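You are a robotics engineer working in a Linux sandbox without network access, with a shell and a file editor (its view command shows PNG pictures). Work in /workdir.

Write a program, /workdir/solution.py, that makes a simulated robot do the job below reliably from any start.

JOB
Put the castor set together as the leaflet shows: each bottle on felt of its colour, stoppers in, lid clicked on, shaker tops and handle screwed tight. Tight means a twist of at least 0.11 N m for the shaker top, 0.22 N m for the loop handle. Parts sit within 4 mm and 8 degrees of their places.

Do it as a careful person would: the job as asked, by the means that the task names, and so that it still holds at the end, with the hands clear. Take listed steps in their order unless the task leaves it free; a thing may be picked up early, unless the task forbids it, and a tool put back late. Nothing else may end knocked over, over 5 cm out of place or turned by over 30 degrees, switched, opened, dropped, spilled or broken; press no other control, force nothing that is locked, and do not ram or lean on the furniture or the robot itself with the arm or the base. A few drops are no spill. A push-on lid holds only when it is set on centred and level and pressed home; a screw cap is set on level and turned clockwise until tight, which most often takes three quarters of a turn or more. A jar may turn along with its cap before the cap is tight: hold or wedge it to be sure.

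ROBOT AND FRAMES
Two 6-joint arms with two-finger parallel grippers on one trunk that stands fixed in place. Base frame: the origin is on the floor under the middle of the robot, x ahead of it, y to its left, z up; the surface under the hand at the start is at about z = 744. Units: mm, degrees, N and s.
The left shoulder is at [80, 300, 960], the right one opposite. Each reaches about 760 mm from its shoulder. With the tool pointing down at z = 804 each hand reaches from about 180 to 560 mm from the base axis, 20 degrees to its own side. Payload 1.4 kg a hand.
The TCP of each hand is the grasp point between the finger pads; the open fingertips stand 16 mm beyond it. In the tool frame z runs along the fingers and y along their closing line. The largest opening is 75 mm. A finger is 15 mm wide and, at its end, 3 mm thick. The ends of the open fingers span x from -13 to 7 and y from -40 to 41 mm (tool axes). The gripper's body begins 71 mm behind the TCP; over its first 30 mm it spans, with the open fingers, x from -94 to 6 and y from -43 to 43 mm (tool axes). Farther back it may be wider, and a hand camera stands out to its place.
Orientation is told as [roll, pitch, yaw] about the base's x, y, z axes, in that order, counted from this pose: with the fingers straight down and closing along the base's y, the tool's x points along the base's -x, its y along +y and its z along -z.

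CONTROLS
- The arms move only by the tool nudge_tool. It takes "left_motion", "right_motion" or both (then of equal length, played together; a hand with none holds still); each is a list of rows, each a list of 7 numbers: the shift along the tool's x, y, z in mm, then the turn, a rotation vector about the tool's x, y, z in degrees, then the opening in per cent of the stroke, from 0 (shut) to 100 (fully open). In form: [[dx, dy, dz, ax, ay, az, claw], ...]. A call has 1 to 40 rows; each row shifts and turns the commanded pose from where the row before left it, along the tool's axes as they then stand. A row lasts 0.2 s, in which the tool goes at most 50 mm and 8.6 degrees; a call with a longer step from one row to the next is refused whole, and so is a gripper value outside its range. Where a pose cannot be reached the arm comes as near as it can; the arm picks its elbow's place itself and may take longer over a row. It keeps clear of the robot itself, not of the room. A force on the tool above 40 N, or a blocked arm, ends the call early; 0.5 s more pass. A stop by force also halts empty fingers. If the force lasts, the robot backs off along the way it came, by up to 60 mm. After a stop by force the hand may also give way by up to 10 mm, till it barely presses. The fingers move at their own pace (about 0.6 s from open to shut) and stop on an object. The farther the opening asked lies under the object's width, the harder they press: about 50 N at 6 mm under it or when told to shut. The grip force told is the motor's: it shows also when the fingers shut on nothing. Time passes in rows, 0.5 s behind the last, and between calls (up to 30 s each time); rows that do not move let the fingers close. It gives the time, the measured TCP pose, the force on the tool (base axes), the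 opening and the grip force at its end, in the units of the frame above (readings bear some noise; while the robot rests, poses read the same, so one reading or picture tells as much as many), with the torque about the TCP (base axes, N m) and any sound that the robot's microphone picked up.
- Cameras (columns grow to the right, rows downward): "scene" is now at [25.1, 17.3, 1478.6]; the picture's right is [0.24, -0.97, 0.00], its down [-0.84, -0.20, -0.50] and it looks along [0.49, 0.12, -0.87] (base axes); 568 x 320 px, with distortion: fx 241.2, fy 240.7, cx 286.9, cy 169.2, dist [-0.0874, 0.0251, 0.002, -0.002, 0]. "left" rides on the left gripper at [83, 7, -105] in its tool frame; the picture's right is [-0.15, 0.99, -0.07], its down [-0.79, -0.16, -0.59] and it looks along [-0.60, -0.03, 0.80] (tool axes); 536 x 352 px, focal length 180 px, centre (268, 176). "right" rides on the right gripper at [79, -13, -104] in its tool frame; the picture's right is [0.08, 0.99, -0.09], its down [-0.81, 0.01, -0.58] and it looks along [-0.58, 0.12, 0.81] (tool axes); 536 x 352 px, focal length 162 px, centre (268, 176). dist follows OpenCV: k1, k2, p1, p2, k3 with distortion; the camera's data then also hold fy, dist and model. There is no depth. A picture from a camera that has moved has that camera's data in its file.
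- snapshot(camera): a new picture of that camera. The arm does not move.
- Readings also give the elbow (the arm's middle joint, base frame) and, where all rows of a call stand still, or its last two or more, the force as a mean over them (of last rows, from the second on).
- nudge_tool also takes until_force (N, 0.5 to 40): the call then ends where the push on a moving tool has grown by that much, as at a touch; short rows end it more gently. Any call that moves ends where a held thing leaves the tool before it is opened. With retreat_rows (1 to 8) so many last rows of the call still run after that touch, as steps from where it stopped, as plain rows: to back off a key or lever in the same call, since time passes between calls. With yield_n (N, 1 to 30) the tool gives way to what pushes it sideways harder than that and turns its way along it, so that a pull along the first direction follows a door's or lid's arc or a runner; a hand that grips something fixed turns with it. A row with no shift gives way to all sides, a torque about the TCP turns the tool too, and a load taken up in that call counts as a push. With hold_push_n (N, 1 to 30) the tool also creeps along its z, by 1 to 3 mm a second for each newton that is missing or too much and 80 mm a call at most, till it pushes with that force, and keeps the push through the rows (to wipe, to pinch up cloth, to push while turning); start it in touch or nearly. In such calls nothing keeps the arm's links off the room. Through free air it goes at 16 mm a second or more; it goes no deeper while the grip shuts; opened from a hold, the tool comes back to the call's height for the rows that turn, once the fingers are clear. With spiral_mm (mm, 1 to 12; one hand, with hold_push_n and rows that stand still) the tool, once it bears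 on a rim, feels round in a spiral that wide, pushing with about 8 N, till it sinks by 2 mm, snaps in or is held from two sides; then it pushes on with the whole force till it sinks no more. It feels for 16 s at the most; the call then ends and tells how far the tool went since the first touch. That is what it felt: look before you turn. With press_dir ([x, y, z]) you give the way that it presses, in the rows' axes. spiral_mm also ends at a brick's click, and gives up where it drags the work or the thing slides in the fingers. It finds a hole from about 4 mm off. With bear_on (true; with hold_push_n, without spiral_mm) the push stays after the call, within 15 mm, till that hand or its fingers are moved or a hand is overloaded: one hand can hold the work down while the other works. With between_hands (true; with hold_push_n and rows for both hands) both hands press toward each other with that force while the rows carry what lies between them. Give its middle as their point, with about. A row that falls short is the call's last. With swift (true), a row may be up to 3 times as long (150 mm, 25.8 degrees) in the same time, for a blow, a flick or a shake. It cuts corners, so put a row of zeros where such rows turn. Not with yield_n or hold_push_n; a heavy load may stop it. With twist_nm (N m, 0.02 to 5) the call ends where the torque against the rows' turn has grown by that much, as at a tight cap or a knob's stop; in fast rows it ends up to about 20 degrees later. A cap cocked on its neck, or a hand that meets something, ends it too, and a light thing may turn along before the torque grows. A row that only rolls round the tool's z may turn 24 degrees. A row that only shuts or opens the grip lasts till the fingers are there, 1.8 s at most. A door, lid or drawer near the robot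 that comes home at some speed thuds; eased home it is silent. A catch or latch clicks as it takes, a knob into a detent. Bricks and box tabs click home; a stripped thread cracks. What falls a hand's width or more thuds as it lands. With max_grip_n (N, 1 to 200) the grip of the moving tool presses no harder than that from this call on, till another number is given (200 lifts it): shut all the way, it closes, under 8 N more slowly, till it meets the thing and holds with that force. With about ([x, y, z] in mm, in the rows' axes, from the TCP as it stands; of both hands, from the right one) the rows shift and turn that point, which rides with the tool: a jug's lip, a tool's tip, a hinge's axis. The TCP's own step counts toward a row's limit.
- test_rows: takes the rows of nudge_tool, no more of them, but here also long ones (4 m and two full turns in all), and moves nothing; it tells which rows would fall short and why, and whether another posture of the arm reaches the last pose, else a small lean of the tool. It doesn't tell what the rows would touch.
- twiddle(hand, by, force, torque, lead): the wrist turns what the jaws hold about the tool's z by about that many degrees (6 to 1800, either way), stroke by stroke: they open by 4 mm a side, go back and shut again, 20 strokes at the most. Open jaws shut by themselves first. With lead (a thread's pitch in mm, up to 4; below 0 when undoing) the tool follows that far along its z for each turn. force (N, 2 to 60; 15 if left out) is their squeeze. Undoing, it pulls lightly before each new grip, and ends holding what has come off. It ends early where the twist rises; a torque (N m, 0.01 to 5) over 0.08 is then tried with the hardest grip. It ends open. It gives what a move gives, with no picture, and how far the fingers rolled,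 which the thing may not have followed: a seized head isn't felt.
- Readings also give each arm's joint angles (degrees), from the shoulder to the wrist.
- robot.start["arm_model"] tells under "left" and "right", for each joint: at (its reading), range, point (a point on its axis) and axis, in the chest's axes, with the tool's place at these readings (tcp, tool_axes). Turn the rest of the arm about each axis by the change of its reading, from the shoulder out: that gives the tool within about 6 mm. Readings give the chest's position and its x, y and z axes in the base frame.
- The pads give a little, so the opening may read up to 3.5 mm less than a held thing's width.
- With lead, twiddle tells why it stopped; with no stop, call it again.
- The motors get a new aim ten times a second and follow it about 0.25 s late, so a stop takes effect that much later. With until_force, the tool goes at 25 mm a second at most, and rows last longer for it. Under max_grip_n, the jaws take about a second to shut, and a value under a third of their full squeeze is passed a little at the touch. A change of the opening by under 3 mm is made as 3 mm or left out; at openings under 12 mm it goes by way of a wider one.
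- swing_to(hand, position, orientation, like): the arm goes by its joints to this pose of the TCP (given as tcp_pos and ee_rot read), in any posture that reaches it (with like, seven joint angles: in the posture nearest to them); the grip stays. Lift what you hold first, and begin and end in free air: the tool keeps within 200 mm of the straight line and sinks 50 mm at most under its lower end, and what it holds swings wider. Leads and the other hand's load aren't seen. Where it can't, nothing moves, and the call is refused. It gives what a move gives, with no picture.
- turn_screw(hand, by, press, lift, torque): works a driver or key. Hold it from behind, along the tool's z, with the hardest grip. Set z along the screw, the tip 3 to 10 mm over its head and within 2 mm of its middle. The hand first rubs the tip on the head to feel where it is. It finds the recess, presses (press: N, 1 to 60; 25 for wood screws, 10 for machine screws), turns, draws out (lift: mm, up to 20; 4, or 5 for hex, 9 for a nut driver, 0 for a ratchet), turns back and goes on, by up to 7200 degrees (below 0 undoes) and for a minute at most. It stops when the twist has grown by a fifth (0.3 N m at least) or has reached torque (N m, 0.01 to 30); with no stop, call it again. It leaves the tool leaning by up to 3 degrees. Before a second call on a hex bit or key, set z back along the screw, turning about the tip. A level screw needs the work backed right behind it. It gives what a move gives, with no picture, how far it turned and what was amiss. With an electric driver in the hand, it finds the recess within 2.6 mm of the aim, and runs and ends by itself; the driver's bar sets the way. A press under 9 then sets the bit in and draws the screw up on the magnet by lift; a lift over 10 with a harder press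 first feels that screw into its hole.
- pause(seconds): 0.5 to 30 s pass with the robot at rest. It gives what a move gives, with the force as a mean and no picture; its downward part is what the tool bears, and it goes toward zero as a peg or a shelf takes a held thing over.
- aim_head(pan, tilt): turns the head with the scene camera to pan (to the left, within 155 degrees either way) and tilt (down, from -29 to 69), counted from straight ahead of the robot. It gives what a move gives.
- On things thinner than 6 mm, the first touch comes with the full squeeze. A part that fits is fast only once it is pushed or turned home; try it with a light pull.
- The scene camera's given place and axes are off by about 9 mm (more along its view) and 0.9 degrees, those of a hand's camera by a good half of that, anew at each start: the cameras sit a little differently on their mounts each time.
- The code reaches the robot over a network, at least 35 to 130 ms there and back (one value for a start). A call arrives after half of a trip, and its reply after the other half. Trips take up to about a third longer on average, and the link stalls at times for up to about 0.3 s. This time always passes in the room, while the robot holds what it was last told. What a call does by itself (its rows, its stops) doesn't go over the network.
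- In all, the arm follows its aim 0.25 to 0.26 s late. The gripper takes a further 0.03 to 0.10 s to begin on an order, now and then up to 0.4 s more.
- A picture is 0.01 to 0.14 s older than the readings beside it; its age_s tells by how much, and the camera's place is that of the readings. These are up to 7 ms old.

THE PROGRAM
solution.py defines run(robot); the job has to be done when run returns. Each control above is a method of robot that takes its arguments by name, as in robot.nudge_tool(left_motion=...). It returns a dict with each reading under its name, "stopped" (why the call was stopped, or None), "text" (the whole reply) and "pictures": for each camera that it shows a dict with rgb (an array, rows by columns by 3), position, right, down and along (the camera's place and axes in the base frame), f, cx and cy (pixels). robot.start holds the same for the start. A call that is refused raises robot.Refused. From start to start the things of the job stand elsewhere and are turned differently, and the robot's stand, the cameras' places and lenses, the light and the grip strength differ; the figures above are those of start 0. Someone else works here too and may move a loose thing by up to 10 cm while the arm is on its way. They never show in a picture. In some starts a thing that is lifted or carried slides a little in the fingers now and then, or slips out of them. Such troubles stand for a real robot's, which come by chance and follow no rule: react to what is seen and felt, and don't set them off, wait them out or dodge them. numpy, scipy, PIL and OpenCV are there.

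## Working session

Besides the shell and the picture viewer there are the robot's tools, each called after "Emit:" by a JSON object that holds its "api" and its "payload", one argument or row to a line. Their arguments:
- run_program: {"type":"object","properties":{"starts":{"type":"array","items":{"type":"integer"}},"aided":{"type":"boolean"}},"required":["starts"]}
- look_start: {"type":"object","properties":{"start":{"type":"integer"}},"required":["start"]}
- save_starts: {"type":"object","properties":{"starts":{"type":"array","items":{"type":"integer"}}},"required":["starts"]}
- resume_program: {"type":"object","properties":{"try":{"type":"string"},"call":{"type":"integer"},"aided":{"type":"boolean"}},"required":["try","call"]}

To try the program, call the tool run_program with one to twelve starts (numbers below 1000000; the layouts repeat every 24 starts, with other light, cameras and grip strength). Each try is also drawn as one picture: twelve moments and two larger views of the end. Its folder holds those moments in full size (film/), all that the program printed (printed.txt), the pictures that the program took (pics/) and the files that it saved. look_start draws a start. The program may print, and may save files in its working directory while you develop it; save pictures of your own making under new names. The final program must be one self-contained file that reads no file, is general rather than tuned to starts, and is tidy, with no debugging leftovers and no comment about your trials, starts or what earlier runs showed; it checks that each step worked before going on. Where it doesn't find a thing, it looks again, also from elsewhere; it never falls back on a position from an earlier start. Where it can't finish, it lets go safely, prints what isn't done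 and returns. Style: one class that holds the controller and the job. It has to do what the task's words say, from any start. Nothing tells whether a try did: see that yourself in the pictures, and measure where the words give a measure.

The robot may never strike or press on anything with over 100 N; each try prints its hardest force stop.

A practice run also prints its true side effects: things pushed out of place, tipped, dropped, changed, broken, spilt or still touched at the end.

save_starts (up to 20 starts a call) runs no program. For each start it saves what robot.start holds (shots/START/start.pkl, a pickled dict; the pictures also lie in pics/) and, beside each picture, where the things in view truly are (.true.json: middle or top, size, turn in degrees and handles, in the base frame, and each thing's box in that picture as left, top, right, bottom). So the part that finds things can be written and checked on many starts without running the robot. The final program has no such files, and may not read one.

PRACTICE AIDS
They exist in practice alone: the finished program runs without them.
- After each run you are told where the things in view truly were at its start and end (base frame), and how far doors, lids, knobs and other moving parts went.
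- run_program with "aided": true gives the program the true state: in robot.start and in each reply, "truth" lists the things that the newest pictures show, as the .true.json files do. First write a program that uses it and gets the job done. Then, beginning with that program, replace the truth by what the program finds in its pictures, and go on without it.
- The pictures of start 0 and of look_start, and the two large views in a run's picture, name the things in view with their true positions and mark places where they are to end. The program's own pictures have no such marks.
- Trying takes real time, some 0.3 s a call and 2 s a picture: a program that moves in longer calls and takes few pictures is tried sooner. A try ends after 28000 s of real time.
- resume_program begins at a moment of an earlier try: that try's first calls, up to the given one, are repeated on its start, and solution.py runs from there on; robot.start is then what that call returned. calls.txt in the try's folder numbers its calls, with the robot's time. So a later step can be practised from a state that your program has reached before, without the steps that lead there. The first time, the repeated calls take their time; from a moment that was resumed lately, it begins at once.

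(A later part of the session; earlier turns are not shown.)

```bash
cd /workdir && cat src/n_survey.py src/p_plan.py
```

```text
    # ------------------------------------------------------------ looking around

    def look(self, arm):
        """A picture of a hand's camera; what the hand holds is masked, except in its attribute whole."""
        view = make_view(self.robot.snapshot(camera=arm.hand)["pictures"][arm.hand], arm)
        if arm.held:
            view.whole = Record(**{**vars(view), "edges": {}})
            view.clear = view.clear * ~paint(view, hulls_of(view, arm.held.shape.pieces, view.tool @ arm.grip), 2)
        return view

    def visit(self, arm, stops, last=None):
        """Takes a picture at each set of link angles that the arm finds a way to."""
        stops, views = list(stops), []
        while stops:
            ahead = length((np.array(stops) - arm.motors) * SWING)
            stop = stops.pop(np.argmin(ahead if last is None else ahead - length((np.array(stops) - last) * SWING)))
            if self.travel(arm, stop, needed=False):
                views.append(self.look(arm))
        return views

    def tour(self, arm, count, spots, views, forward=(230, 620), tilts=(-30, 45), rivals=20):
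        """Adds pictures of the spots to the views, from varied poses above everything that stands on the table."""
        draw, cargo = self.random.uniform, cargo_of(arm)
        tips = draw(*np.transpose([forward, (-70, 520), (170, 255)]), (600, 3)) * [1, SIDE[arm.hand], 1] + UP * self.table
        poses = np.array([pose_of(tip, tool_axes(heading(tip - arm.points[0]) + draw(-75, 75), draw(*tilts), draw(-25, 25)))
                          for tip in tips])
        stops = solve_joints(arm, poses, 6)
        free = self.clearance(arm, stops, self.obstacles(arm), arm.claw, cargo) > 40
        free = np.nonzero(free & (tips @ self.back[:3] > self.back[3]))[0]
        seen, chosen = sum(sight(view.tool, spots) for view in views), []
        for group in np.array_split(free[:rivals * count], count):
            if len(group):
                best = max(group, key=lambda i: np.sum(sight(poses[i], spots) / (0.5 + seen) ** 2))
                seen = seen + sight(poses[best], spots)
                chosen.append(stops[best])
        views += self.visit(arm, chosen)

    def viewpoints(self, arm, spot, near, count, distance=70):
        """Link angles, not far from a given set, at which the camera sees a spot from other sides."""
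        tilt, azimuth, back = box(range(-30, 71, 20), range(0, 360, 24), distance + vec(0, 45, 100, 170)).T
        axes = tool_axes(azimuth, tilt)
        poses = pose_of(spot - axes[..., 0] * 25 - axes[..., 2] * back[:, None], axes)
        stops = solve_joints(arm, poses, 6)
        free = self.clearance(arm, stops, self.obstacles(arm), arm.claw, cargo_of(arm)) > 25
        stops, eyes = stops[free], apply(poses[free], arm.mount[:3, 3]) - spot
        taken, chosen = [apply(tool_at(arm, near), arm.mount[:3, 3]) - spot], []
        for _ in range(min(count, len(stops))):
            apart = np.degrees(np.arccos(np.clip(unit(eyes) @ unit(np.array(taken)).T, -1, 1))).min(1)
            best = (np.minimum(apart, 50) - length(eyes) / 6 - length((stops - near) * SWING) / 7).argmax()
            taken.append(eyes[best])
            chosen.append(stops[best])
        return chosen

    def survey(self):
        """Calibrates the arms, first from close by and then from as far out as the leaflet allows."""
        arms, views = list(self.arms.values()), self.views
        for arm in arms:
            self.tour(arm, 16, spread(WORK_AREA, 40, self.table), views, (290, 460), (-20, 30), 3)
        self.find_leaflet(calibrate(arms, views, True))
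        for arm in arms[::-1]:
            self.tour(arm, 7, self.table_spots(30), views, (470, 680), (0, 45), 3)
            self.tour(arm, 5, self.table_spots(30), views)
        calibrate(arms, views, False)

    def take_stock(self):
        """Finds the stand, which gives the table's height and the set's size, and then all other parts."""
        stand, views = self.things["stand"], self.views
        for attempt in range(4):
            for arm in self.arms.values() if attempt else ():
                self.tour(arm, 5, self.table_spots(30), views)
            if stand.pose is None:
                fit = find_stand(views, self.table_spots(MAP_STEP))
                if fit.score < WAYS["stand"].least_score:
                    continue
                self.scale = float(length(fit.pose[:3, 0]))
                stand.pose = plumb(fit.pose)
                self.level_table(unit(fit.pose[:3, 2]), fit.pose[:3, 3])
            self.detect(views, self.table_spots(3))
            if len(self.known()) == len(PARTS):
                break
        if any(self.things[name].pose is None for name in ("stand", "frame")):
            raise RuntimeError("the stand and the frame were not both found")
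        feet = np.array([thing.pose[:3, 3] for thing in self.known() if abs(thing.pose[2, 3] - self.table) < 6])
        spans = feet - feet.mean(0)
        slope = np.linalg.solve(spans[:, :2].T @ spans[:, :2] + 200 ** 2 * np.eye(2), spans[:, :2].T @ spans[:, 2])
        self.level_table(unit(np.r_[-slope, 1]), feet.mean(0))
        views.clear()

    def find_leaflet(self, points):
        """Adds the leaflet to the scenery; its line marks the back of the table."""
        x, y, z = points.T
        normal, face = fit_plane(points[(x > 450) & (x < 1100) & (abs(y) < 650) & (abs(z - self.table - 170) < 120)], 4)
        across = unit(np.cross(UP, normal))
        slope = np.cross(normal, across)
        ends = np.percentile(face @ across, [1, 99])
        foot = face.mean(0) + across * (ends.mean() - face.mean(0) @ across)
        foot -= slope * (foot[2] - self.table) / slope[2]
        half = max(np.ptp(ends) / 2 + 20, LEAFLET[0] - np.ptp(ends) / 2)
        self.leaflet = foot + box((-half, half), (-10, LEAFLET[1]), (-4, 0)) @ np.array([across, slope, normal])
        self.scenery = np.vstack([self.scenery, skin_of([self.leaflet], 5)])
        front = unit(normal * [1, 1, 0])
        self.back = np.r_[front, front @ foot + 30]

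    def level_table(self, normal, about):
        """Turns the frame of reference until the table, which has this normal, is level in it."""
        change = turned(np.eye(4), turn_between(normal, UP), about)
        for arm in self.arms.values():
            base = change @ arm_base(arm)
            arm.cal[BASE_TURN], arm.cal[BASE_SHIFT] = turn_of(base[:3, :3]), apply(base, arm.points[0]) - arm.points[0]
        for view in self.views:
            place_view(view)
        for thing in self.known():
            thing.pose[:3, 3] = apply(change, thing.pose[:3, 3])
        self.table = about[2]

    def known(self, *without):
        return [thing for thing in self.things.values() if thing.pose is not None and all(thing is not x for x in without)]

    def around(self, spot, *without):
        held = [arm.held for arm in self.arms.values()]
        return [thing for thing in self.known(*without, *held) if length(thing.pose[:2, 3] - spot[:2]) < 190]

    def table_spots(self, step, edge=0.0):
        spots = spread(WORK_AREA, step, self.table)
        ahead = spots @ self.back[:3] - self.back[3]
        return free_spots(spots[(ahead > edge - 70) & (ahead < TABLE_DEPTH - edge)], [self.leaflet], edge + 5)

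    def detect(self, views, spots, lying=False):
        """Looks among the spots for every part whose place is not known."""
        for kinds in LOOKALIKES:
            wanted = [thing for thing in self.things.values() if thing.kind in kinds and thing.pose is None]
            free, holder = free_spots(spots, map(skin_now, self.known()), 5), self.things["holder"].pose
            if not wanted or not len(free):
                continue
            poses = [holder @ pose_of(at + 12 * UP) for at in SOCKETS if "stopper" in kinds and holder is not None]
            for kind in sorted({thing.kind for thing in wanted}):
                for pose in rough_poses(views, kind, self.scale, free, 5, lying or kind == "handle"):
                    if all(length(pose[:3, 3] - other[:3, 3]) > 4 for other in poses):
                        poses.append(pose)
            finds = []
            for pose in poses:
                colours = body_hues(views, pose)
                names = [name for name, kind in PARTS.items() if kind in kinds
                         and ("jar" not in kinds or name.startswith(max(colours, key=colours.get)))]
                fits = {kind: refine(views, kind, pose, self.around(pose[:3, 3])) for kind in map(PARTS.get, names)}
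                kind = max(fits, key=lambda k: fits[k].score)
                finds += [(fits[kind], thing) for thing in wanted if thing.name in names and thing.kind == kind]
            for fit, thing in sorted(finds, key=lambda find: -find[0].score):
                taken = [middle_of(other.kind, other.pose) for other in self.known() if other.kind in kinds]
                if (thing.pose is None and fit.score > WAYS[thing.kind].least_score
                        and all(length(spot - middle_of(thing.kind, fit.pose)) > 24 for spot in taken)):
                    thing.pose = fit.pose

    def lose(self, thing):
        thing.last_seen, thing.pose, thing.done = thing.pose[:3, 3], None, False
        raise RuntimeError("the %s is not where it was" % thing.name)

    def views_about(self, arm, spot):
        spot = vec(*spot[:2], self.table + 30)
        near = np.r_[heading(spot - arm.points[0]) * np.sign(arm.axes[0, 2]), STRAIGHT_AHEAD[1:] + [20, 0, 60, 0, 0]]
        return self.visit(arm, self.viewpoints(arm, spot, near, 5, 150))

    def search(self, thing):
        """Looks for a part that is not where it was: first close by, then all over the table."""
        spots, spot = self.table_spots(3), thing.last_seen
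        views = self.views_about(min(self.arms.values(), key=lambda arm: length(arm.points[0] - spot)), spot)
        for attempt in range(3):
            for arm in self.arms.values() if attempt else ():
                self.tour(arm, 8, self.table_spots(30), views)
            self.detect(views, spots if attempt else spots[length(spots[:, :2] - spot[:2]) < 130 + thing.shape.height / 2])
            if thing.pose is not None:
                return
        raise RuntimeError("the %s cannot be found" % thing.name)

    def refit(self, views, thing, reach=6.0):
        """Fits a part anew.  Returns False, and leaves its pose, if the views do not show it there."""
        others, least = self.around(thing.pose[:3, 3], thing), 0.7 * WAYS[thing.kind].least_score
        fit = refine(views, thing.kind, thing.pose, others, reach + 2)
        fit.latest = support(views[-1], thing.shape, fit.pose, others)
        there = min(fit.score, fit.latest or 1) > least and length((fit.pose - thing.pose)[:2, 3]) < reach
        if there:
            thing.pose = fit.pose
        return there

    def inspect(self, arm, spot, tool, count=2):
        """Pictures of a spot from several sides; the last is taken with the tool at the given pose."""
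        last = solve_joints(arm, tool, 0)
        if np.isnan(last[0]):
            raise RuntimeError("a pose is out of reach")
        views = self.visit(arm, self.viewpoints(arm, spot, last, count), last)
        self.travel(arm, last)
        return views + [self.look(arm)]

    # ------------------------------------------------------------ choosing grips

    def rate_poses(self, arm, poses, opening, rise, obstacles):
        """The cost of each tool pose, with the hand's way to it and a rise from it; infinite where that fails."""
        paths = solve_joints(arm, np.array([poses, poses @ pose_of(HOVER[:3, 3] / 2), poses @ HOVER,
                                            shifted(poses, UP * rise)]), 5)
        paths[:, np.isnan(paths).any((0, -1))] = np.nan
        fingers = np.vstack(hand_pieces(opening)[:2])
        paths[:, (poses[..., 2, :3] @ fingers.T).min(-1) + poses[..., 2, 3] < self.table + 0.5] = np.nan
        room = self.clearance(arm, paths, obstacles, opening).min(0)
        spare = np.minimum(paths - arm.cal[:6] - arm.limits[:, 0], arm.limits[:, 1] - paths + arm.cal[:6]).min((0, -1))
        tilt, roll = np.degrees([np.arctan2(-poses[..., 2, 0], -poses[..., 2, 2]), poses[..., 2, 1]])
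        cost = (40 / np.clip(room, 1, 16) + 20 / np.minimum(spare, 25) + np.abs(paths[0, ..., 5]) / 120
                + ((tilt - 8) / 35) ** 2 + (roll / 12) ** 2)
        return np.where(room > 2, cost, np.inf)

    def rate_grips(self, thing, pose, rise, symmetry, obstacles):
        """For each arm and each grip, the cost and the tool's pose of holding a part where a pose has it."""
        choices, frames = [], rigid(pose) @ spins(np.arange(symmetry) * 360 / symmetry)
        for (hand, arm), (width, grips) in itertools.product(self.arms.items(), grip_sites(thing.kind, self.scale)):
            poses = frames[:, None] @ grips
            cost = self.rate_poses(arm, poses, width + 14, rise, obstacles[hand])
            choices += [Record(arm=arm, width=width, tool=poses[best, i], cost=cost[best, i])
                        for i, best in enumerate(cost.argmin(0))]
        return choices

    def resting_poses(self, thing):
        """Poses on free parts of the table, handy for the arms, in which a part can be set down."""
        lying = not upright(thing.pose) or thing.kind == "handle"
        size = max(thing.shape.radius, lying * thing.shape.height / 2) * self.scale
        spots = free_spots(self.table_spots(15, size), map(skin_now, self.known(thing)), size + 20)
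        gaps = cKDTree(np.vstack([skin_now(x)[:, :2] for x in self.known(thing)])).query(spots[:, :2])[0] - size
        far = np.array([length(spots[:, :2] - arm.points[0, :2]) for arm in self.arms.values()])
        poses = [] if thing.kind == "handle" else [np.eye(4)]
        poses += list(spins(np.arange(0.0, 360, 45)) @ lying_pose(thing.kind)) * lying
        poses = [np.diag([self.scale] * 3 + [1]) @ shifted(p, -middle_of(thing.kind, p) * [1, 1, 0]) for p in poses]
        chosen = {i for reach in (*far, far.max(0))
                  for i in peaks(spots, 2 * np.minimum(gaps, 70) - np.abs(reach - 380), 2, 70)}
        return [shifted(pose, spots[i]) for i in sorted(chosen) for pose in poses]

    def plan_carry(self, thing, goal):
        """The first leg of the best way to bring a part to its goal: take, put and the part's pose then.

        Where no grip serves both ends well, the part is set down on the way and taken anew.
        """
        way, obstacles = WAYS[thing.kind], {hand: self.obstacles(arm, thing) for hand, arm in self.arms.items()}
        stops = [thing.pose, goal]
        choices = [self.rate_grips(thing, thing.pose, LIFT, way.symmetry, obstacles),
                   self.rate_grips(thing, goal, way.depth + LIFT, ROUND if thing.kind == "handle" else way.symmetry, obstacles)]
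        if min(take.cost + 2 * put.cost for take, put in zip(*choices)) > 2 * min(put.cost for put in choices[1]) + 12:
            stops += self.resting_poses(thing)
            choices += [self.rate_grips(thing, pose, LIFT, way.symmetry, obstacles) for pose in stops[2:]]
        costs = np.array([[choice.cost for choice in row] for row in choices])
        costs[1] *= 2
        legs = np.array([(row + costs).min(1) for row in costs]) + 3
        stop = dijkstra(legs, indices=1, return_predecessors=True)[1][0]
        if stop < 0:
            raise RuntimeError("no grip brings the %s to its place" % thing.name)
        grip = (costs[0] + costs[stop]).argmin()
        return choices[0][grip], choices[stop][grip], stops[stop]

    def plan_stroke(self, thing):
        """The grip from which a screwed part can best be turned clockwise, and by how much."""
        step, tilts, plans = 7.5, np.arange(0.0, 91, 10), []
        turns = np.arange(0, 360, step)
        if thing.kind == "handle":                        # by the loop's faces or across it
            tips, widths = LOOP * self.scale - 8, {0: LOOP_WIRE, 90: LOOP_WIDTH, 180: LOOP_WIRE, 270: LOOP_WIDTH}
        else:
            tips, widths = WAYS[thing.kind].tips * self.scale, dict.fromkeys(turns, WAYS[thing.kind].width)
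        frame = pose_of(thing.pose[:3, 3], rotation(UP * heading(thing.pose[:3, 0])))
        poses = (frame @ grips_about(tips, tilts, -turns)).reshape(len(tilts), -1, 4, 4)
        for arm, width in itertools.product(self.arms.values(), set(widths.values())):
            costs = self.rate_poses(arm, poses, width * self.scale + 14, 0, self.obstacles(arm, thing))
            for i, j in zip(*np.nonzero(costs < np.inf)):
                if widths.get(turns[j]) == width:
                    merit = turns / (np.maximum.accumulate(np.roll(costs[i], -j)) + 6)
                    plans.append(Record(arm=arm, width=width * self.scale, tool=poses[i, j],
                                        turn=turns[merit.argmax()], merit=merit.max()))
        if not any(plan.turn for plan in plans):
            raise RuntimeError("no grip turns the %s" % thing.name)
        return max(plans, key=lambda plan: plan.merit)

    def goal_of(self, thing):
        """The pose in which a part is set on what it goes on."""
        base = self.things[STEPS[thing.name]].pose
        seat = SEATS.get(thing.name.split()[0], 0) + UP * WAYS[thing.kind].seat
        return pose_of(apply(base, seat), rotation(UP * heading(base[:3, 0])) * self.scale)
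```

```bash
cd /workdir && cat src/q_hand.py dev/e15.py dev/dev2.py dev/harness.py dev/smoke.py
```

```text
    # ------------------------------------------------------------ taking and setting down

    def grasp(self, thing, choice, looks=2, force=200):
        """Closes a hand on a part, after making sure where that is."""
        arm, grip = choice.arm, inverse(rigid(thing.pose)) @ choice.tool
        arm.claw = min(choice.width + 15, FULL_OPENING)
        if not self.refit(self.inspect(arm, apply(choice.tool, PAD), choice.tool @ HOVER, looks), thing):
            self.lose(thing)
        tool = rigid(thing.pose) @ grip
        self.glide(arm, tool @ pose_of([0, 0, -25]), still=0)
        self.glide(arm, tool, 6)
        if length(apply(tool_now(arm), PAD) - apply(tool, PAD)) > 8:
            raise RuntimeError("the hand does not get to the %s" % thing.name)
        self.settle(arm, tool, within=1.5, tries=3)
        self.bear(arm, still=0)
        self.set_claw(arm, 0, max_grip_n=force)
        if abs(arm.opening + 1 - choice.width) > 4.5:
            self.set_claw(arm, choice.width + 15)
            raise RuntimeError("the fingers missed the %s" % thing.name)

    def take(self, thing, choice):
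        arm = choice.arm
        self.grasp(thing, choice)
        grip = inverse(tool_now(arm)) @ thing.pose
        axis = unit(grip[:3, 2])
        if abs(axis[1]) < 0.15:                           # the pads centre and straighten what they close on
            between = grip[:3, 3] + axis * (axis @ (PAD - grip[:3, 3]))
            grip = shifted(turned(grip, turn_between(axis, unit(axis * [1, 0, 1])), between), [0, -between[1], 0])
        arm.held, arm.grip, arm.width = thing, grip, arm.opening
        expect_weight(arm, WAYS[thing.kind].weight * self.scale ** 3)
        self.glide(arm, shifted(tool_now(arm), UP * LIFT), 6)
        self.check_grip(arm, self.look(arm))

    def carried(self, arm):
        """The pose of the held part."""
        thing = arm.held
        thing.pose = tool_now(arm) @ arm.grip
        if arm.opening < 4:
            arm.held = None
            self.lose(thing)
        return thing.pose

    def check_grip(self, arm, view):
        pose, tool = self.carried(arm), view.tool
        axes = np.c_[np.cross(tool[:3, 1], UP), tool[:3, 1], UP]
        return fit_shape([view.whole], arm.held.shape, pose, [3, 1, 8, 0, 6, 0], (), apply(tool, PAD), axes, 0.05)

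    def tool_for(self, arm, goal, tool):
        """The tool pose near a planned one that gives the held part the goal's place and axis."""
        pose = tool @ arm.grip
        tool = turned(tool, turn_between(unit(pose[:3, 2]), unit(goal[:3, 2])), pose[:3, 3])
        if arm.held.kind == "frame":
            tool = turned(tool, UP * wrap(heading(goal[:3, 0]) - heading((tool @ arm.grip)[:3, 0]), 72), pose[:3, 3])
        return shifted(tool, goal[:3, 3] - pose[:3, 3])

    def lower(self, arm, tool, force):
        """Goes down towards a tool pose until something bears that force; returns the height that is left."""
        left = tool_now(arm)[2, 3] - tool[2, 3]
        while left > 9 and force < 5:
            self.glide(arm, shifted(tool, UP * (left - 7)), 4, free=False, still=0)
            before, left = left, tool_now(arm)[2, 3] - tool[2, 3]
            if before - left < 2:
                break
        return self.press(arm, tool, force)

    def insert(self, arm, tool, depth):
        """Lowers the held part into its seat; where it catches on the rim, it is tried a little to each side."""
        for offset in PROBES:
            q = solve_joints(arm, shifted(tool, UP * depth + offset), -3)
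            if np.isnan(q[0]):
                continue
            q[1] += 3.5 / tool_jacobian(arm, q)[2, 1]
            above = tool_at(arm, q)
            self.glide(arm, shifted(above, UP * 4), 5)
            self.settle(arm, above, arm.grip[:3, 3], 0.6, fresh=True)
            self.carried(arm)
            self.dip(arm, tool_now(arm)[2, 3] - tool[2, 3] - depth + 3.5)
            if self.lower(arm, shifted(tool, offset), WAYS[arm.held.kind].press) < min(depth - 2, 6):
                return
            self.bear(arm)
        raise RuntimeError("the %s does not go into its seat" % arm.held.name)

    def release(self, arm):
        """Opens the hand and draws it back."""
        if arm.held:
            self.carried(arm)
        expect_weight(arm, 0)
        self.bear(arm)
        self.set_claw(arm, arm.opening + 13)
        arm.held = None
        self.glide(arm, tool_now(arm) @ HOVER)

    def carry(self, thing):
        """Brings a part to its place, or to where it can be taken anew on the way there."""
        goal, way = self.goal_of(thing), WAYS[thing.kind]
        take, put, stop = self.plan_carry(thing, goal)
        arm, base, depth = take.arm, self.things[STEPS[thing.name]], way.depth * self.scale
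        self.take(thing, take)
        if stop is goal:
            over = shifted(self.tool_for(arm, goal, put.tool), UP * (depth + LIFT - 5))
            views = self.inspect(arm, goal[:3, 3] + UP * depth, over)
            self.check_grip(arm, views[-1])
            if not self.refit(views, base):
                self.lose(base)
            stop = self.goal_of(thing)
            self.insert(arm, self.tool_for(arm, stop, put.tool), depth)
            if thing.kind in THREADS:
                self.start_thread(arm, thing)
            self.release(arm)
        else:
            self.set_down(arm, self.tool_for(arm, stop, put.tool))
        if upright(stop):
            thing.pose = pose_of(stop[:3, 3], plumb(thing.pose)[:3, :3])
        self.review(arm, thing)

    def put_away(self, arm):
        """Sets what a hand holds on a free part of the table."""
        thing = arm.held
        self.carried(arm)
        rests = np.array([rigid(pose) for pose in self.resting_poses(thing)]).reshape(-1, 1, 4, 4)
        tools = (rests @ spins(np.arange(ROUND) * 360 / ROUND) @ inverse(rigid(arm.grip))).reshape(-1, 4, 4)
        costs = self.rate_poses(arm, tools, arm.opening + 13, LIFT, self.obstacles(arm))
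        if not (costs < np.inf).any():
            raise RuntimeError("there is no free place for the %s" % thing.name)
        self.set_down(arm, tools[costs.argmin()])

    def set_down(self, arm, tool):
        self.travel(arm, shifted(tool, UP * (LIFT - 5)))
        self.lower(arm, tool, 3)
        self.release(arm)

    def review(self, arm, thing):
        """Sees where a part has come to rest."""
        views = [self.look(arm)] + self.visit(arm, self.viewpoints(arm, middle_of(thing.kind, thing.pose), joints_now(arm), 1))
        if not self.refit(views, thing):
            self.lose(thing)

    def arc(self, arm, thing, angles):
        """Tool poses that turn a part clockwise about its upright axis."""
        return turned(tool_now(arm), np.multiply.outer(angles, -UP), thing.pose[:3, 3])

    def start_thread(self, arm, thing):
        """Turns a part that has just been set on as far as the grip allows, so that its thread takes."""
        self.carried(arm)
        poses = self.arc(arm, thing, np.arange(0.0, 200, 4))
        costs = self.rate_poses(arm, poses, arm.opening + 13, 0, self.obstacles(arm))
        count = np.cumprod(costs < max(12, costs[0] + 2)).sum()
        if count > 1:
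            self.follow(arm, solve_joints(arm, poses[1:count]), 1, WAYS[thing.kind].press, False)

def main(robot):
    s=restore(Dev,robot,'023_'+os.getcwd().split('_')[1],'green')
    for n in list(STEPS)[6:]:
        t=s.things[n];t.shape=SHAPES[t.kind]
        for i in range(4):
            try:
                if t.pose is None: s.search(t)
                s.carry(t)
                if length((t.pose-s.goal_of(t))[:3,3])<8: t.done=True;P('  => ',(t.pose-s.goal_of(t))[:3,3]);break
            except RuntimeError as e:
                P('ERR',e,s.robot.n)
                if t.pose is not None or n=='handle': save(s,'fail');return
        else: save(s,'fail');return
        if n in('green shaker','stopper 2','lid','handle'): save(s,n.split()[0])
    t=s.things['handle'];tot=0
    for k in range(16):
        p=s.plan_stroke(t);a=p.arm;s.grasp(t,p,0,25);T=s.arc(a,t,np.arange(0,p.turn+1,3.75));out=[];big=0
        for i in range(1,len(T),6):
            s.follow(a,solve_joints(a,T[i:i+6],-3),1,3,False);x=s.tru(t);w=felt_twist(a);big+=w>.35
            out.append('%.2f/%.2f o%.0f y%d z%d'%(w,s.reading[a.hand+'_wrist_torque'][2],a.opening,x['yaw'],x['centre'][2]))
            if big>2 or w>.7: break
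        P('   ',' | '.join(out),s.tru(s.things['stand'])['yaw']);t.pose=turned(t.pose,UP*(heading(tool_now(a)[:3,1])-heading(T[0][:3,1])),t.pose[:3,3]);s.release(a)
        if big>2 or w>.7: break
    save(s,'end')
LOG=[];FITS=[];_refine=refine
def refine(views,kind,*a,**k):
    f=_refine(views,kind,*a,**k);FITS.append(f);return f
def P(*a):
    print(*[np.round(x,1) if isinstance(x,(np.ndarray,float,list)) else x for x in a],file=open('log.txt','a'))
def tilt(P): return round(np.degrees(np.arctan2(-P[2,0],-P[2,2])))
class Dev(CastorJob):
    def look(s,arm):
        v=super().look(arm)
        if s.known():
            for x in s.robot.truth:
                c=[t for t in s.known() if t.name.split()[0]==NAMES.get(x['name'])];d=min([length(middle_of(t.kind,t.pose)[:2]-x['centre'][:2]) for t in c]+[999])
                if 22<d<999 and not any(t is a.held for t in c for a in s.arms.values()) and getattr(s,'said',0)!=x['centre']: s.said=x['centre'];P('   TRUTH off',x['name'],round(d),x['centre'],x['tilt'],'call',s.robot.n)
            if not s.views: pickle.dump(Record(n=s.robot.n,rgb=cv2.imencode('.png',v.rgb)[1],pose=v.pose,tool=v.tool,f=v.f,centre=v.centre,opening=arm.opening,hand=arm.hand,held=arm.held and arm.held.name,grip=arm.grip,poses={k:t.pose for k,t in s.things.items()},truth=s.robot.truth),open('views.pkl','ab'))
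        return v
    def tr(s,t,pose=None):
        pose=t.pose if pose is None else pose;c=[x for x in s.robot.truth if NAMES.get(x['name'])==t.name.split()[0]]
        if not c or pose is None: return ''
        m=middle_of(t.kind,pose);x=min(c,key=lambda x:length(m-x['centre']));return f"e-t {np.round(m-x['centre'],1)} t{x['tilt']} y{x['yaw']:.0f}"
    def F(s,a): return np.array(s.reading[a.hand+'_wrist_force'])
    def refit(s,views,t,reach=6.):
        r=super().refit(views,t,reach);f=FITS[-1];P('  fit',s.robot.n,t.name,len(views),'' if r else 'LOST',f.step[:6 if t.kind in('frame','stand','handle') else 3],int(100*f.score),int(100*(f.latest or 9)),s.tr(t,f.pose));return r
    def check_grip(s,a,v):
        f=super().check_grip(a,v);P('  held',s.robot.n,f.step[[0,1,2,4]],int(100*f.score),a.opening,s.tr(a.held));return f
    def plan_carry(s,t,g):
        r=super().plan_carry(t,g);P(t.name.upper(),r[0].arm.hand,tilt(r[0].tool),tilt(r[1].tool),'cost',r[0].cost,r[1].cost,'' if r[2] is g else 'STAGE %s'%r[2][:2,3],'call',s.robot.n,'t',s.reading['time_s']);return r
    def dip(s,a,d,*k):
        z=tool_now(a)[2,3];r=super().dip(a,d,*k);P('  dip',s.robot.n,r,d,z-tool_now(a)[2,3],s.F(a),'settled',s.err[:3]);return r
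    def settle(s,*a,**k): s.err=super().settle(*a,**k);return s.err
    def drive(s,a,*k,**kw):
        r=super().drive(a,*k,**kw)
        if getattr(s,'T',None) is not None: s.trace.append('%.0f,%.0f,%.1f:%.0f'%(*(apply(tool_now(a),PAD)-apply(s.T,PAD)),s.F(a)[2]))
        return r
    def press(s,a,T,F):
        s.T=T;s.trace=[];r=super().press(a,T,F);s.T=None;P('  press',*s.trace,a.opening);return r
    def bear(s,a,force=0.,still=1):
        z=tool_now(a)[:3,3];super().bear(a,force,still)
        if force>5: P('  bear',force,tool_now(a)[:3,3]-z,s.F(a),a.opening,s.tr(a.held) if a.held else '')
    def search(s,t): super().search(t);P(' found',t.name,s.tr(t),s.robot.n)
    def plan_stroke(s,t):
        p=super().plan_stroke(t);P(' stroke',t.name,p.arm.hand,tilt(p.tool),p.turn,p.width,s.robot.n);return p
    def tru(s,t):
        c=[x for x in s.robot.truth if NAMES.get(x['name'])==t.name.split()[0]];return min(c,key=lambda x:length(middle_of(t.kind,t.pose)-x['centre'])) if c else dict(yaw=0,centre=[0,0,0],tilt=0)
def run(robot): main(robot)


import pickle,time,os,glob,traceback,sys
np.set_printoptions(suppress=True,linewidth=200,precision=1)
NAMES={'castor stand':'stand','bottle frame':'frame','red vinegar bottle':'red','yellow oil bottle':'yellow','green pepper shaker':'green','white salt shaker':'white','blue mustard jar':'blue','glass stopper':'stopper','shaker top':'top','mustard lid':'lid','loop handle':'handle','stopper holder':'holder'}
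class Tap:
    def __init__(s,robot,n=0): s.r=robot;s.n=n;s.start=robot.start;s.Refused=robot.Refused;s.truth=[];s.keep(robot.start)
    def keep(s,r):
        t=r.get('truth')
        if t: s.truth=t['things'] if isinstance(t,dict) else t
    def __getattr__(s,k):
        def f(**kw):
            s.n+=1;r=getattr(s.r,k)(**kw);s.keep(r)
            extra=[l for l in r['text'].split('\n') if l and not l.startswith(('time_s','left_','right_','chest','head'))]
            if k=='nudge_tool' and (r['stopped'] or any(w in r['text'] for w in('reach','sound','heard','click','thud'))): P('   !!',s.n,r['stopped'],' | '.join(extra)[:200])
            return r
        return f
def save(job,name):
    r,job.robot=job.robot,None;rd=job.reading;job.reading={k:v for k,v in rd.items() if k!='pictures'}
    for v in job.views: v.edges={}
    pickle.dump((r.n,job.__dict__),open(name+'.pkl','wb'));job.robot=r;P('CHECKPOINT',name,'call',r.n,'t',rd['time_s'])
def restore(cls,robot,run,name):
    n,d=pickle.load(open(f'/workdir/runs/{run}/{name}.pkl','rb'))
    job=cls.__new__(cls);job.__dict__=d;job.robot=Tap(robot,n)
    for a in job.arms.values():
        if not hasattr(a,'lags'): a.way=np.ones(6);a.lags=np.r_[FRICTION, np.zeros(7)];a.lag_doubt=np.diag(np.r_[np.full(12, 0.2 ** 2), 0])
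    return job
from scene import *
import lib
os.chdir('/tmp');open('log.txt','w')
exec(open('/workdir/dev/harness.py').read()+open('/workdir/dev/dev2.py').read()+open(f'/workdir/dev/{sys.argv[1]}.py').read(),lib.__dict__)
k=int(sys.argv[2]);D=lib.Dev
def survey(s):
    r=s.robot;s.__dict__.update(scene(k).__dict__);s.robot=r
    for a in s.arms.values(): s.tour(a,2,s.table_spots(30),[])
D.survey=survey;D.take_stock=lambda s:0
lib.fit_shape=lambda v,sh,pose,*a,**k:Record(pose=pose,step=np.zeros(7),score=.5,count=100)
g=D.grasp
def grasp(s,t,c,*a,**k): s.robot.r.width[c.arm.hand]=c.width;return g(s,t,c,*a,**k)
D.grasp=grasp
t0=time.time();F=Fake(k);lib.main(F);print('real',time.time()-t0,'sim',F.t,'calls',F.n);os.system("grep -v '^  ' log.txt|tail -%s"%(sys.argv[3] if len(sys.argv)>3 else 30))
```

```bash
cd /workdir && cat src/d_shapes.py src/e_fit.py src/f_find.py
```

```text
# ---------------------------------------------------------------- the parts' shapes
# A shape has convex pieces, which fill its space; its outline is drawn from solids and wires.

MAP_STEP = 2.0
WORK_AREA = ((210, -520), (830, 660))
LEAFLET = (420, 315)
TABLE_DEPTH = 450.0                                       # how far the table reaches in front of the leaflet
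LOOP, LOOP_WIDTH, LOOP_WIRE = 112.0, 51.2, 7.6            # the handle's loop: height of its middle, and size
SOCKETS = (vec(-70, 0, 0), vec(-10, 0, 0))
SEATS = {name: 55 * bearing(72.0 * i) for i, name in enumerate(("yellow", "red", "white", "blue", "green"))}


def circle(radius, z, centre=(0, 0, 0), count=24):
    return bearing(np.arange(count) * 360 / count) * radius + UP * z + centre


def hoop(section, centre=(0, 0, 0), count=48):
    """A round wire whose cross-section has the given (radius, height) corners."""
    return np.stack([circle(r, z, centre, count) for r, z in section], 1)


def hoop_pieces(wire):
    return [np.vstack([wire[i - 4], wire[i]]) for i in range(0, len(wire), 4)]


def lathe(profile, centre=(0, 0, 0)):
    """Convex pieces of a turned body; the profile lists (radius, height) from the foot up."""
    return [np.vstack([circle(*low, centre), circle(*high, centre)]) for low, high in zip(profile, profile[1:])]


def box(*spans):
    return np.array(list(itertools.product(*spans)), float)


def spread(area, step, z):
    """A level grid over an area given by its lower and upper corner."""
    return box(*[np.arange(low, high + 1e-6, step) for low, high in zip(*area)], [z])


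def skin_of(pieces, spacing=3.0):
    """Points that cover the surface of convex pieces."""
    points = []
    for piece in pieces:
        for corners in piece[ConvexHull(piece, qhull_options="QJ").simplices]:
            n = int(length(corners - np.roll(corners, 1, 0)).max() / spacing) + 1
            a, b = np.triu_indices(n + 1)
            points.append(np.c_[a, b - a, n - b] @ corners / n)
    return thinned(np.vstack(points), spacing)


def thinned(points, spacing):
    return points[np.unique(np.floor(points / spacing) @ [1, 1e3, 1e6], return_index=True)[1]]


def make_shape(profile, wires=(), more=(), solids=None):
    pieces = lathe(profile) + list(more)
    skin = skin_of(pieces)
    return Record(pieces=pieces, solids=lathe(profile) if solids is None else solids, wires=list(wires), skin=skin,
                  profile=np.array(profile, float), height=skin[:, 2].max(), radius=length(skin[:, :2]).max())


def frame_shape():
    rings = [hoop([(20.3, 0), (20.3, 7.2), (24.2, 8.7), (24.2, 0)], seat) for seat in SEATS.values()]
    tops = [ring[:, 1:3] for ring in rings]
    spokes = [np.linspace(seat * 0.26, seat * 0.55, 8)[:, None] + np.cross(UP, unit(seat)) * [[3.2], [-3.2]] + UP * 7
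              for seat in SEATS.values()]
    return make_shape([(13.5, 0), (13.5, 8), (11.7, 16), (12, 27.3)], tops + spokes + [hoop([(4.5, 26)], count=16),
                      hoop([(12, 27)], count=24)], [piece for ring in rings for piece in hoop_pieces(ring)])


def stand_shape():
    column = [(14, 15), (7, 26), (10, 34), (8, 39), (12, 43), (12, 45), (3.8, 45.1), (3.8, 83)]
    plate = [(90, 0), (90, 7), (85, 15)]
    felts = [hoop([(19.5, 20.7)], seat) for seat in SEATS.values()]
    rims = [lathe([(23.5, 15), (22, 23)], seat)[0] for seat in SEATS.values()]
    shape = make_shape(column, felts + [hoop(plate[1:], count=96)], lathe(plate) + rims, lathe(column)[-3:])
    return shape


def holder_shape():
    board = box((-100, 100), (-30, 30), (0, 12))
    sockets = [lathe([(11, 12), (11, 28)], at)[0] for at in SOCKETS]
    return make_shape([(1, 0), (1, 12)], [hoop([(6.8, 28)], at, 32) for at in SOCKETS],
                      [board, box((57, 63), (-3, 3), (12, 22))] + sockets, [board[1::2]])


def handle_shape():
    section = circle(LOOP_WIRE / 2, 0, count=8)[:, :2] + [(LOOP_WIDTH - LOOP_WIRE) / 2, 0]
    loop = hoop(section)[..., [0, 2, 1]] + UP * LOOP
    return make_shape([(12, 0), (12, 13), (7, 16), (6, 48), (11, 58), (11, 69), (5.5, 80), (4.5, 88)], [loop],
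                      hoop_pieces(loop))


SHAPES = {
    "stand": stand_shape(),
    "frame": frame_shape(),
    "bottle": make_shape([(19, 0), (19, 58), (10, 86), (10, 104)], [hoop([(6.5, 104)])]),
    "shaker": make_shape([(19, 0), (19, 60), (12, 72), (12, 90)], [hoop([(8.5, 90)])]),
    "jar": make_shape([(19, 0), (19, 60), (15, 65), (15, 82)], [hoop([(12, 82)])]),
    "stopper": make_shape([(6, 0), (6.5, 14), (9.8, 15), (9.8, 19), (7, 22), (11, 27), (10.5, 38), (4.5, 45)]),
    "top": make_shape([(15.7, 0), (15.5, 13), (14.3, 17), (11, 20.5), (6, 23)]),
    "lid": make_shape([(19, 0), (18.5, 13.5), (15, 18), (3, 22), (6.5, 27.5), (2.5, 33)], [hoop([(18.3, 13.5)])]),
    "handle": handle_shape(),
    "holder": holder_shape(),
}


# ---------------------------------------------------------------- fitting outlines to pictures

def sample(image, pixels):
    """Bilinear look-up; zero outside the image."""
    flat = np.ascontiguousarray(pixels, np.float32).reshape(-1, 2)
    grid = np.resize(flat, (-(-len(flat) // 1024), 1024, 2))
    values = cv2.remap(image, grid, None, cv2.INTER_LINEAR).reshape((-1,) + image.shape[2:])
    return values[:len(flat)].reshape(pixels.shape[:-1] + image.shape[2:])


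def edge_field(view, blur):
    """Edge direction as a doubled angle, scaled by the edge's strength against its surroundings."""
    if blur not in view.edges:
        rgb = cv2.GaussianBlur(np.sqrt(view.rgb.astype(np.float32) + 8), (0, 0), blur)
        grey = rgb.mean(2, keepdims=True)
        mixed = grey + 2.0 * (rgb - grey)
        gx, gy = cv2.Scharr(mixed, -1, 1, 0) / 32, cv2.Scharr(mixed, -1, 0, 1) / 32
        xx, xy, yy = (gx * gx).mean(2), (gx * gy).mean(2), (gy * gy).mean(2)
        strength = np.sqrt(xx + yy) + 1e-6
        around = cv2.GaussianBlur(cv2.dilate(strength, np.ones((5, 5))), (0, 0), 1.5 * blur)
        view.edges[blur] = np.dstack([xx - yy, 2 * xy]) * (view.clear / (strength * (around + 0.12 / blur)))[..., None]
    return view.edges[blur]


def hull_of(view, points):
    """A convex piece as the view sees it, or None where it is not in front of the camera."""
    pixels = project(view, points)
    front = pixels[:, 0] > -1e4
    if front.sum() < 3:
        return None
    points, pixels = points[front], pixels[front]
    order = cv2.convexHull(pixels.astype(np.float32), returnPoints=False).ravel()
    corners = pixels[order]
    sides = np.roll(corners, -1, 0) - corners
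    normals = unit(sides[:, ::-1] * [1, -1])
    return Record(points=points[order], corners=corners, sides=length(sides), normals=normals,
                  offsets=(normals * corners).sum(1), depth=length(points.mean(0) - view.pose[:3, 3]))


def hulls_of(view, pieces, pose):
    return [hull for hull in (hull_of(view, apply(pose, piece)) for piece in pieces) if hull]


def outside(hull, pixels):
    return (pixels @ hull.normals.T - hull.offsets).max(1)


def paint(view, hulls, grow=0):
    mask = np.zeros(view.rgb.shape[:2], np.uint8)
    for hull in hulls:
        cv2.fillConvexPoly(mask, np.round(hull.corners * 8).astype(np.int32), 1, cv2.LINE_8, 3)
    return cv2.dilate(mask, np.ones((2 * grow + 1, 2 * grow + 1))) > 0


def outline(view, shape, pose, covers=()):
    """Visible points of a shape's silhouette and wires, with their normals in the picture."""
    hulls = hulls_of(view, shape.solids, pose)
    points, normals = [np.zeros((0, 3))], [np.zeros((0, 2))]
    for hull in hulls:
        run = np.r_[0, np.cumsum(hull.sides)]
        at = np.arange(0, run[-1] - 0.1, max(1.5, run[-1] / 120))
        side = np.searchsorted(run, at, "right") - 1
        share = ((at - run[side]) / hull.sides[side])[:, None]
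        along = hull.points[side] * (1 - share) + np.roll(hull.points, -1, 0)[side] * share
        beyond = project(view, along) + 0.2 * hull.normals[side]
        bare = np.ones(len(along), bool)
        for other in hulls:
            bare &= outside(other, beyond) > 0
        points.append(along[bare])
        normals.append(hull.normals[side][bare])
    for wire in shape.wires:
        wire = apply(pose, wire)
        pixels = project(view, wire)
        across = unit(np.gradient(pixels.mean(1), axis=0))[:, ::-1] * [1, -1]
        for side in (1, -1)[:wire.shape[1]]:
            along = wire[np.arange(len(wire)), (side * (pixels * across[:, None]).sum(2)).argmax(1)]
            bare = np.ones(len(along), bool)
            for hull in hulls if wire.shape[1] > 1 else ():
                bare &= (outside(hull, project(view, along)) > 0) | (length(along - view.pose[:3, 3]) < hull.depth)
            points.append(along[bare])
            normals.append(across[bare])
    points, normals = np.vstack(points), np.vstack(normals)
    if not len(points):
        return points, normals
    pixels, depth = project(view, points), length(points - view.pose[:3, 3])
    seen = sample(view.clear, pixels) > 0.99
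    for hull in covers:
        seen &= (outside(hull, pixels) > 1) | (depth < hull.depth)
    return points[seen], normals[seen]


def agreement(view, points, normals, changes, blur):
    """How well the edges lie along an outline, summed over its points, after each of many changes of pose."""
    if not len(points):
        return np.zeros(len(changes))
    camera = (inverse(view.pose) @ changes)[:, :3].astype(np.float32)
    local = camera.reshape(-1, 4) @ np.c_[points, np.ones(len(points))].T.astype(np.float32)
    x, y, z = np.swapaxes(local.reshape(len(changes), 3, -1), 0, 1)
    gain = np.float32(view.f) / np.maximum(z, 1)
    field = cv2.remap(edge_field(view, blur), x * gain + float(view.centre[0]), y * gain + float(view.centre[1]),
                      cv2.INTER_LINEAR)
    nx, ny = normals.T.astype(np.float32)
    return field.reshape(len(changes), -1) @ np.c_[nx * nx - ny * ny, 2 * nx * ny].ravel()


def covers_in(view, things):
    return [hull for thing in things for hull in hulls_of(view, thing.shape.pieces, thing.pose)]


def support(view, shape, pose, others=()):
    """The mean edge agreement of a shape in one view, give or take 2 mm; None if too little of it is in sight."""
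    points, normals = outline(view, shape, pose, covers_in(view, others))
    moves = pose_of(box(*[np.linspace(-2, 2, 7)] * 2, [0]) @ view.pose[:3, :3].T)
    return agreement(view, points, normals, moves, 0.75).max() / len(points) if len(points) > 20 else None


def fit_shape(views, shape, pose, reach, others=(), pivot=None, axes=np.eye(3), trust=0.0):
    """Moves a shape until its outline lies on the edges of all views.

    reach holds how far to search: shift along and turn about the axes, and per cent of size.
    trust is what a change by the whole reach costs.  The score is the mean edge agreement.
    """
    reach = np.r_[reach, np.zeros(7 - len(reach))].astype(float)
    pivot = pose[:3, 3] if pivot is None else pivot
    covers = [covers_in(view, others) for view in views]
    random = np.random.default_rng(0)

    def changes(steps):
        turn = Rotation.from_rotvec(steps[:, 3:6] @ axes.T, degrees=True).as_matrix()
        change = np.tile(np.eye(4), (len(steps), 1, 1))
        change[:, :3, :3] = turn * (1 + steps[:, 6, None, None] / 100)
        change[:, :3, 3] = pivot + steps[:, :3] @ axes.T - change[:, :3, :3] @ pivot
        return change

    def scorer(step, blur, most):
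        base = changes(step[None])[0]
        outlines = [outline(view, shape, base @ pose, cover) for view, cover in zip(views, covers)]
        count = sum(len(points) for points, _ in outlines)
        skip = count // most + 1

        def scores(steps):
            change = changes(steps) @ inverse(base)
            return sum(agreement(view, points[::skip], normals[::skip], change, blur)
                       for view, (points, normals) in zip(views, outlines)) * skip / max(count, 30)
        return scores, count

    def cost(steps):
        return trust * ((steps / np.maximum(reach, 1e-9)) ** 2).sum(1)

    crowd = np.vstack([np.zeros(7), random.uniform(-1, 1, (1500, 7)) * reach])
    best = crowd[:1]
    for blur, rounds in ((1.6, (40, 30, 20)), (0.75, (25, 20, 15, 12)), (0.75, (12, 10, 10, 8))):
        scores, count = scorer(best[0], blur, 600 if blur > 1 else 2000)
        for kept in rounds:
            best = crowd[np.argsort(cost(crowd) - scores(crowd))[:kept]]
            a, b, c = best[random.integers(kept, size=(3, 300))]
            jitter = random.normal(size=(300, 7)) * reach * random.uniform(0, 0.06 * blur ** 2, (300, 1))
            crowd = np.vstack([best, np.clip(a + (b - c) * random.uniform(0, 1, (300, 1)) + jitter, -reach, reach)])
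    return Record(pose=changes(best[:1])[0] @ pose, step=best[0], score=scores(best[:1])[0], count=count)


# ---------------------------------------------------------------- finding things

def best_views(views, spot, count=12):
    worth = np.array([sight(view.tool, spot) if view.arm else 1 for view in views]) + 1e-6
    return [views[i] for i in np.argsort(-worth)[:count] if worth[i] > 0.15 * worth.max()]


def overhead(views, z):
    """A view from straight above, merged from the others at one height; it also tells where the table is bare."""
    spots = spread(WORK_AREA, MAP_STEP, z)
    rows = len(np.unique(spots[:, 0]))
    middle = (np.abs(spots[:, :2] - [470, 50]) < [140, 400]).all(1)
    colour, odd, weight = 0, 0.02, 0.02
    for view in views:
        pixels = project(view, spots)
        trust = sample(view.clear, pixels) * np.minimum(280 / length(spots - view.pose[:3, 3]), 1) ** 3
        if np.count_nonzero(trust) > 1000:
            seen = sample(np.log(view.rgb + np.float32(12)), pixels)
            off = seen - np.median(seen[np.argsort(trust * (1 + 9 * middle))[-min(np.count_nonzero(trust), 25000):]], 0)
            odd += trust * np.minimum(length(2.5 * off - 1.5 * off.mean(1, keepdims=True)) / 0.8, 1)
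            colour, weight = colour + trust[:, None] * seen, weight + trust
    rgb = np.clip(np.exp((colour + 0.08) / weight[:, None]) - 12, 0, 255).astype(np.uint8).reshape(rows, -1, 3)
    height = 20000.0
    return Record(rgb=rgb, odd=(odd / weight).astype(np.float32).reshape(rows, -1), arm=None, edges={},
                  clear=np.ones(rgb.shape[:2], np.float32), f=height / MAP_STEP, centre=np.zeros(2),
                  pose=pose_of(spots[0] + UP * height, [[0, 1, 0], [1, 0, 0], [0, 0, -1]]))


def hues(rgb):
    """How much colours look like each of the felts' colours."""
    r, g, b = np.moveaxis(np.log(np.asarray(rgb, np.float32) + 12), -1, 0)
    high, low = np.maximum, np.minimum
    return {"yellow": low(r, g) - b - abs(r - g - 0.1), "red": r - high(g, b) - 0.1, "blue": b - high(r, g),
            "green": g - high(r, b) + 0.1, "white": 0.4 - np.ptp([r, g, b], axis=0)}


def colour_at(views, points):
    seen = [sample(view.rgb, pixels)[sample(view.clear, pixels) > 0.99]
            for view in best_views(views, points[0]) for pixels in [project(view, points)]]
    return np.median(np.vstack(seen + [np.zeros(3)]), 0)


def scan(views, shape, axes, spots):
    """Edge agreement of a shape that is turned one way, at each of many spots."""
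    scores = np.zeros(len(spots))
    tiles = np.floor(spots[:, :2] / (130 if views[0].arm else 300)) @ [1, 100]
    for here in (tiles == tile for tile in np.unique(tiles)):
        middle, count = spots[here].mean(0), 10
        moves = pose_of(spots[here] - middle)
        for view in best_views(views, middle):
            points, normals = outline(view, shape, pose_of(middle, axes))
            skip = len(points) // (50 if view.arm else 140) + 1
            scores[here] += agreement(view, points[::skip], normals[::skip], moves, 1.6)
            count += len(points) / skip
        scores[here] /= count
    return scores


def peaks(spots, scores, count, apart):
    """Indices of the best spots that lie apart from each other."""
    scores, found = scores.copy(), []
    while len(found) < count and len(scores) and scores.max() > -np.inf:
        found.append(scores.argmax())
        scores[length((spots - spots[found[-1]])[:, :2]) < apart] = -np.inf
    return found


def rough_poses(views, kind, scale, spots, count, lying=False):
    """The likeliest poses of a kind of part, upright or lying, at spots on the surface that bears it."""
    shape, way = SHAPES[kind], WAYS[kind]
    rest = lying_pose(kind) if lying else np.eye(4)
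    period = 360 if lying else 360 / way.symmetry
    yaws = np.arange(0, period, 250 / max(shape.radius, lying * shape.height / 2.5)) if period > 20 else [0]
    poses = [pose_of(np.zeros(3), rotation(UP * yaw) * scale) @ rest for yaw in yaws]
    if len(yaws) > 1:
        views = [overhead(views, spots[0, 2] + (shape.radius if lying and kind != "handle" else 9) * scale)]
    scores = np.array([scan(views, shape, pose[:3, :3], spots + pose[:3, 3]) for pose in poses])
    return [shifted(poses[scores[:, i].argmax()], spots[i]) for i in peaks(spots, scores.max(0), count, 22)]


def refine(views, kind, pose, others, reach=4.0):
    """Fits a part near a pose, leaving it the freedom that it has where it rests."""
    shape, fit = SHAPES[kind], Record(pose=pose)
    views = best_views(views, middle_of(kind, pose), 14)
    if upright(pose):
        return fit_shape(views, shape, pose, [reach, reach, 4, 0, 0, 4 * (WAYS[kind].symmetry < ROUND)], others, trust=0.02)
    roll = 35 * (kind == "handle")
    for span in ([reach + 2, 10, reach + 2, 12, 7, roll], [3, 3, 3, 4, 3, roll / 2]):
        fit = fit_shape(views, shape, fit.pose, span, others, apply(fit.pose, UP * 0.7 * shape.height),
                        orthonormal(fit.pose[:3, :3]), 0.01)
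    return fit


def body_hues(views, pose):
    return hues(colour_at(views, apply(pose, circle(8, 35, count=8))))


def skin_now(thing):
    return apply(thing.pose, thing.shape.skin)


def free_spots(spots, bodies, gap):
    """Those spots that lie at least a gap outside the ground plan of each of the bodies."""
    for points in bodies:
        sides = ConvexHull(points[:, :2], qhull_options="QJ").equations
        spots = spots[(spots[:, :2] @ sides[:, :2].T + sides[:, 2]).max(1) > gap]
    return spots


def find_stand(views, spots):
    """The stand is where four strong colours lie on a ring; the blue one tells how it is turned."""
    top = overhead(views, spots[0, 2] + 18)
    colours = hues(cv2.GaussianBlur(top.rgb, (0, 0), 4))
    radius = length(SEATS["blue"])
    ring = cv2.circle(np.zeros((61, 61), np.uint8), (30, 30), int(radius / MAP_STEP), 1, 1)
    around = [cv2.dilate(colours[name], ring) for name in SEATS if name != "white"]
    foot = spots[sample(np.min(around, 0) + np.mean(around, 0), project(top, spots)).argmax()]
    yaws = np.arange(0.0, 360, 3)
    yaw = yaws[sample(colours["blue"], project(top, foot + radius * bearing(yaws))).argmax()] - heading(SEATS["blue"])
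    fit = Record(pose=pose_of(foot, rotation(UP * yaw)))
    for reach in ([10, 10, 16, 0, 0, 8, 10], [3, 3, 3, 1.5, 1.5, 2, 2]):
        fit = fit_shape(best_views(views, foot, 16), SHAPES["stand"], fit.pose, reach)
    return fit
```

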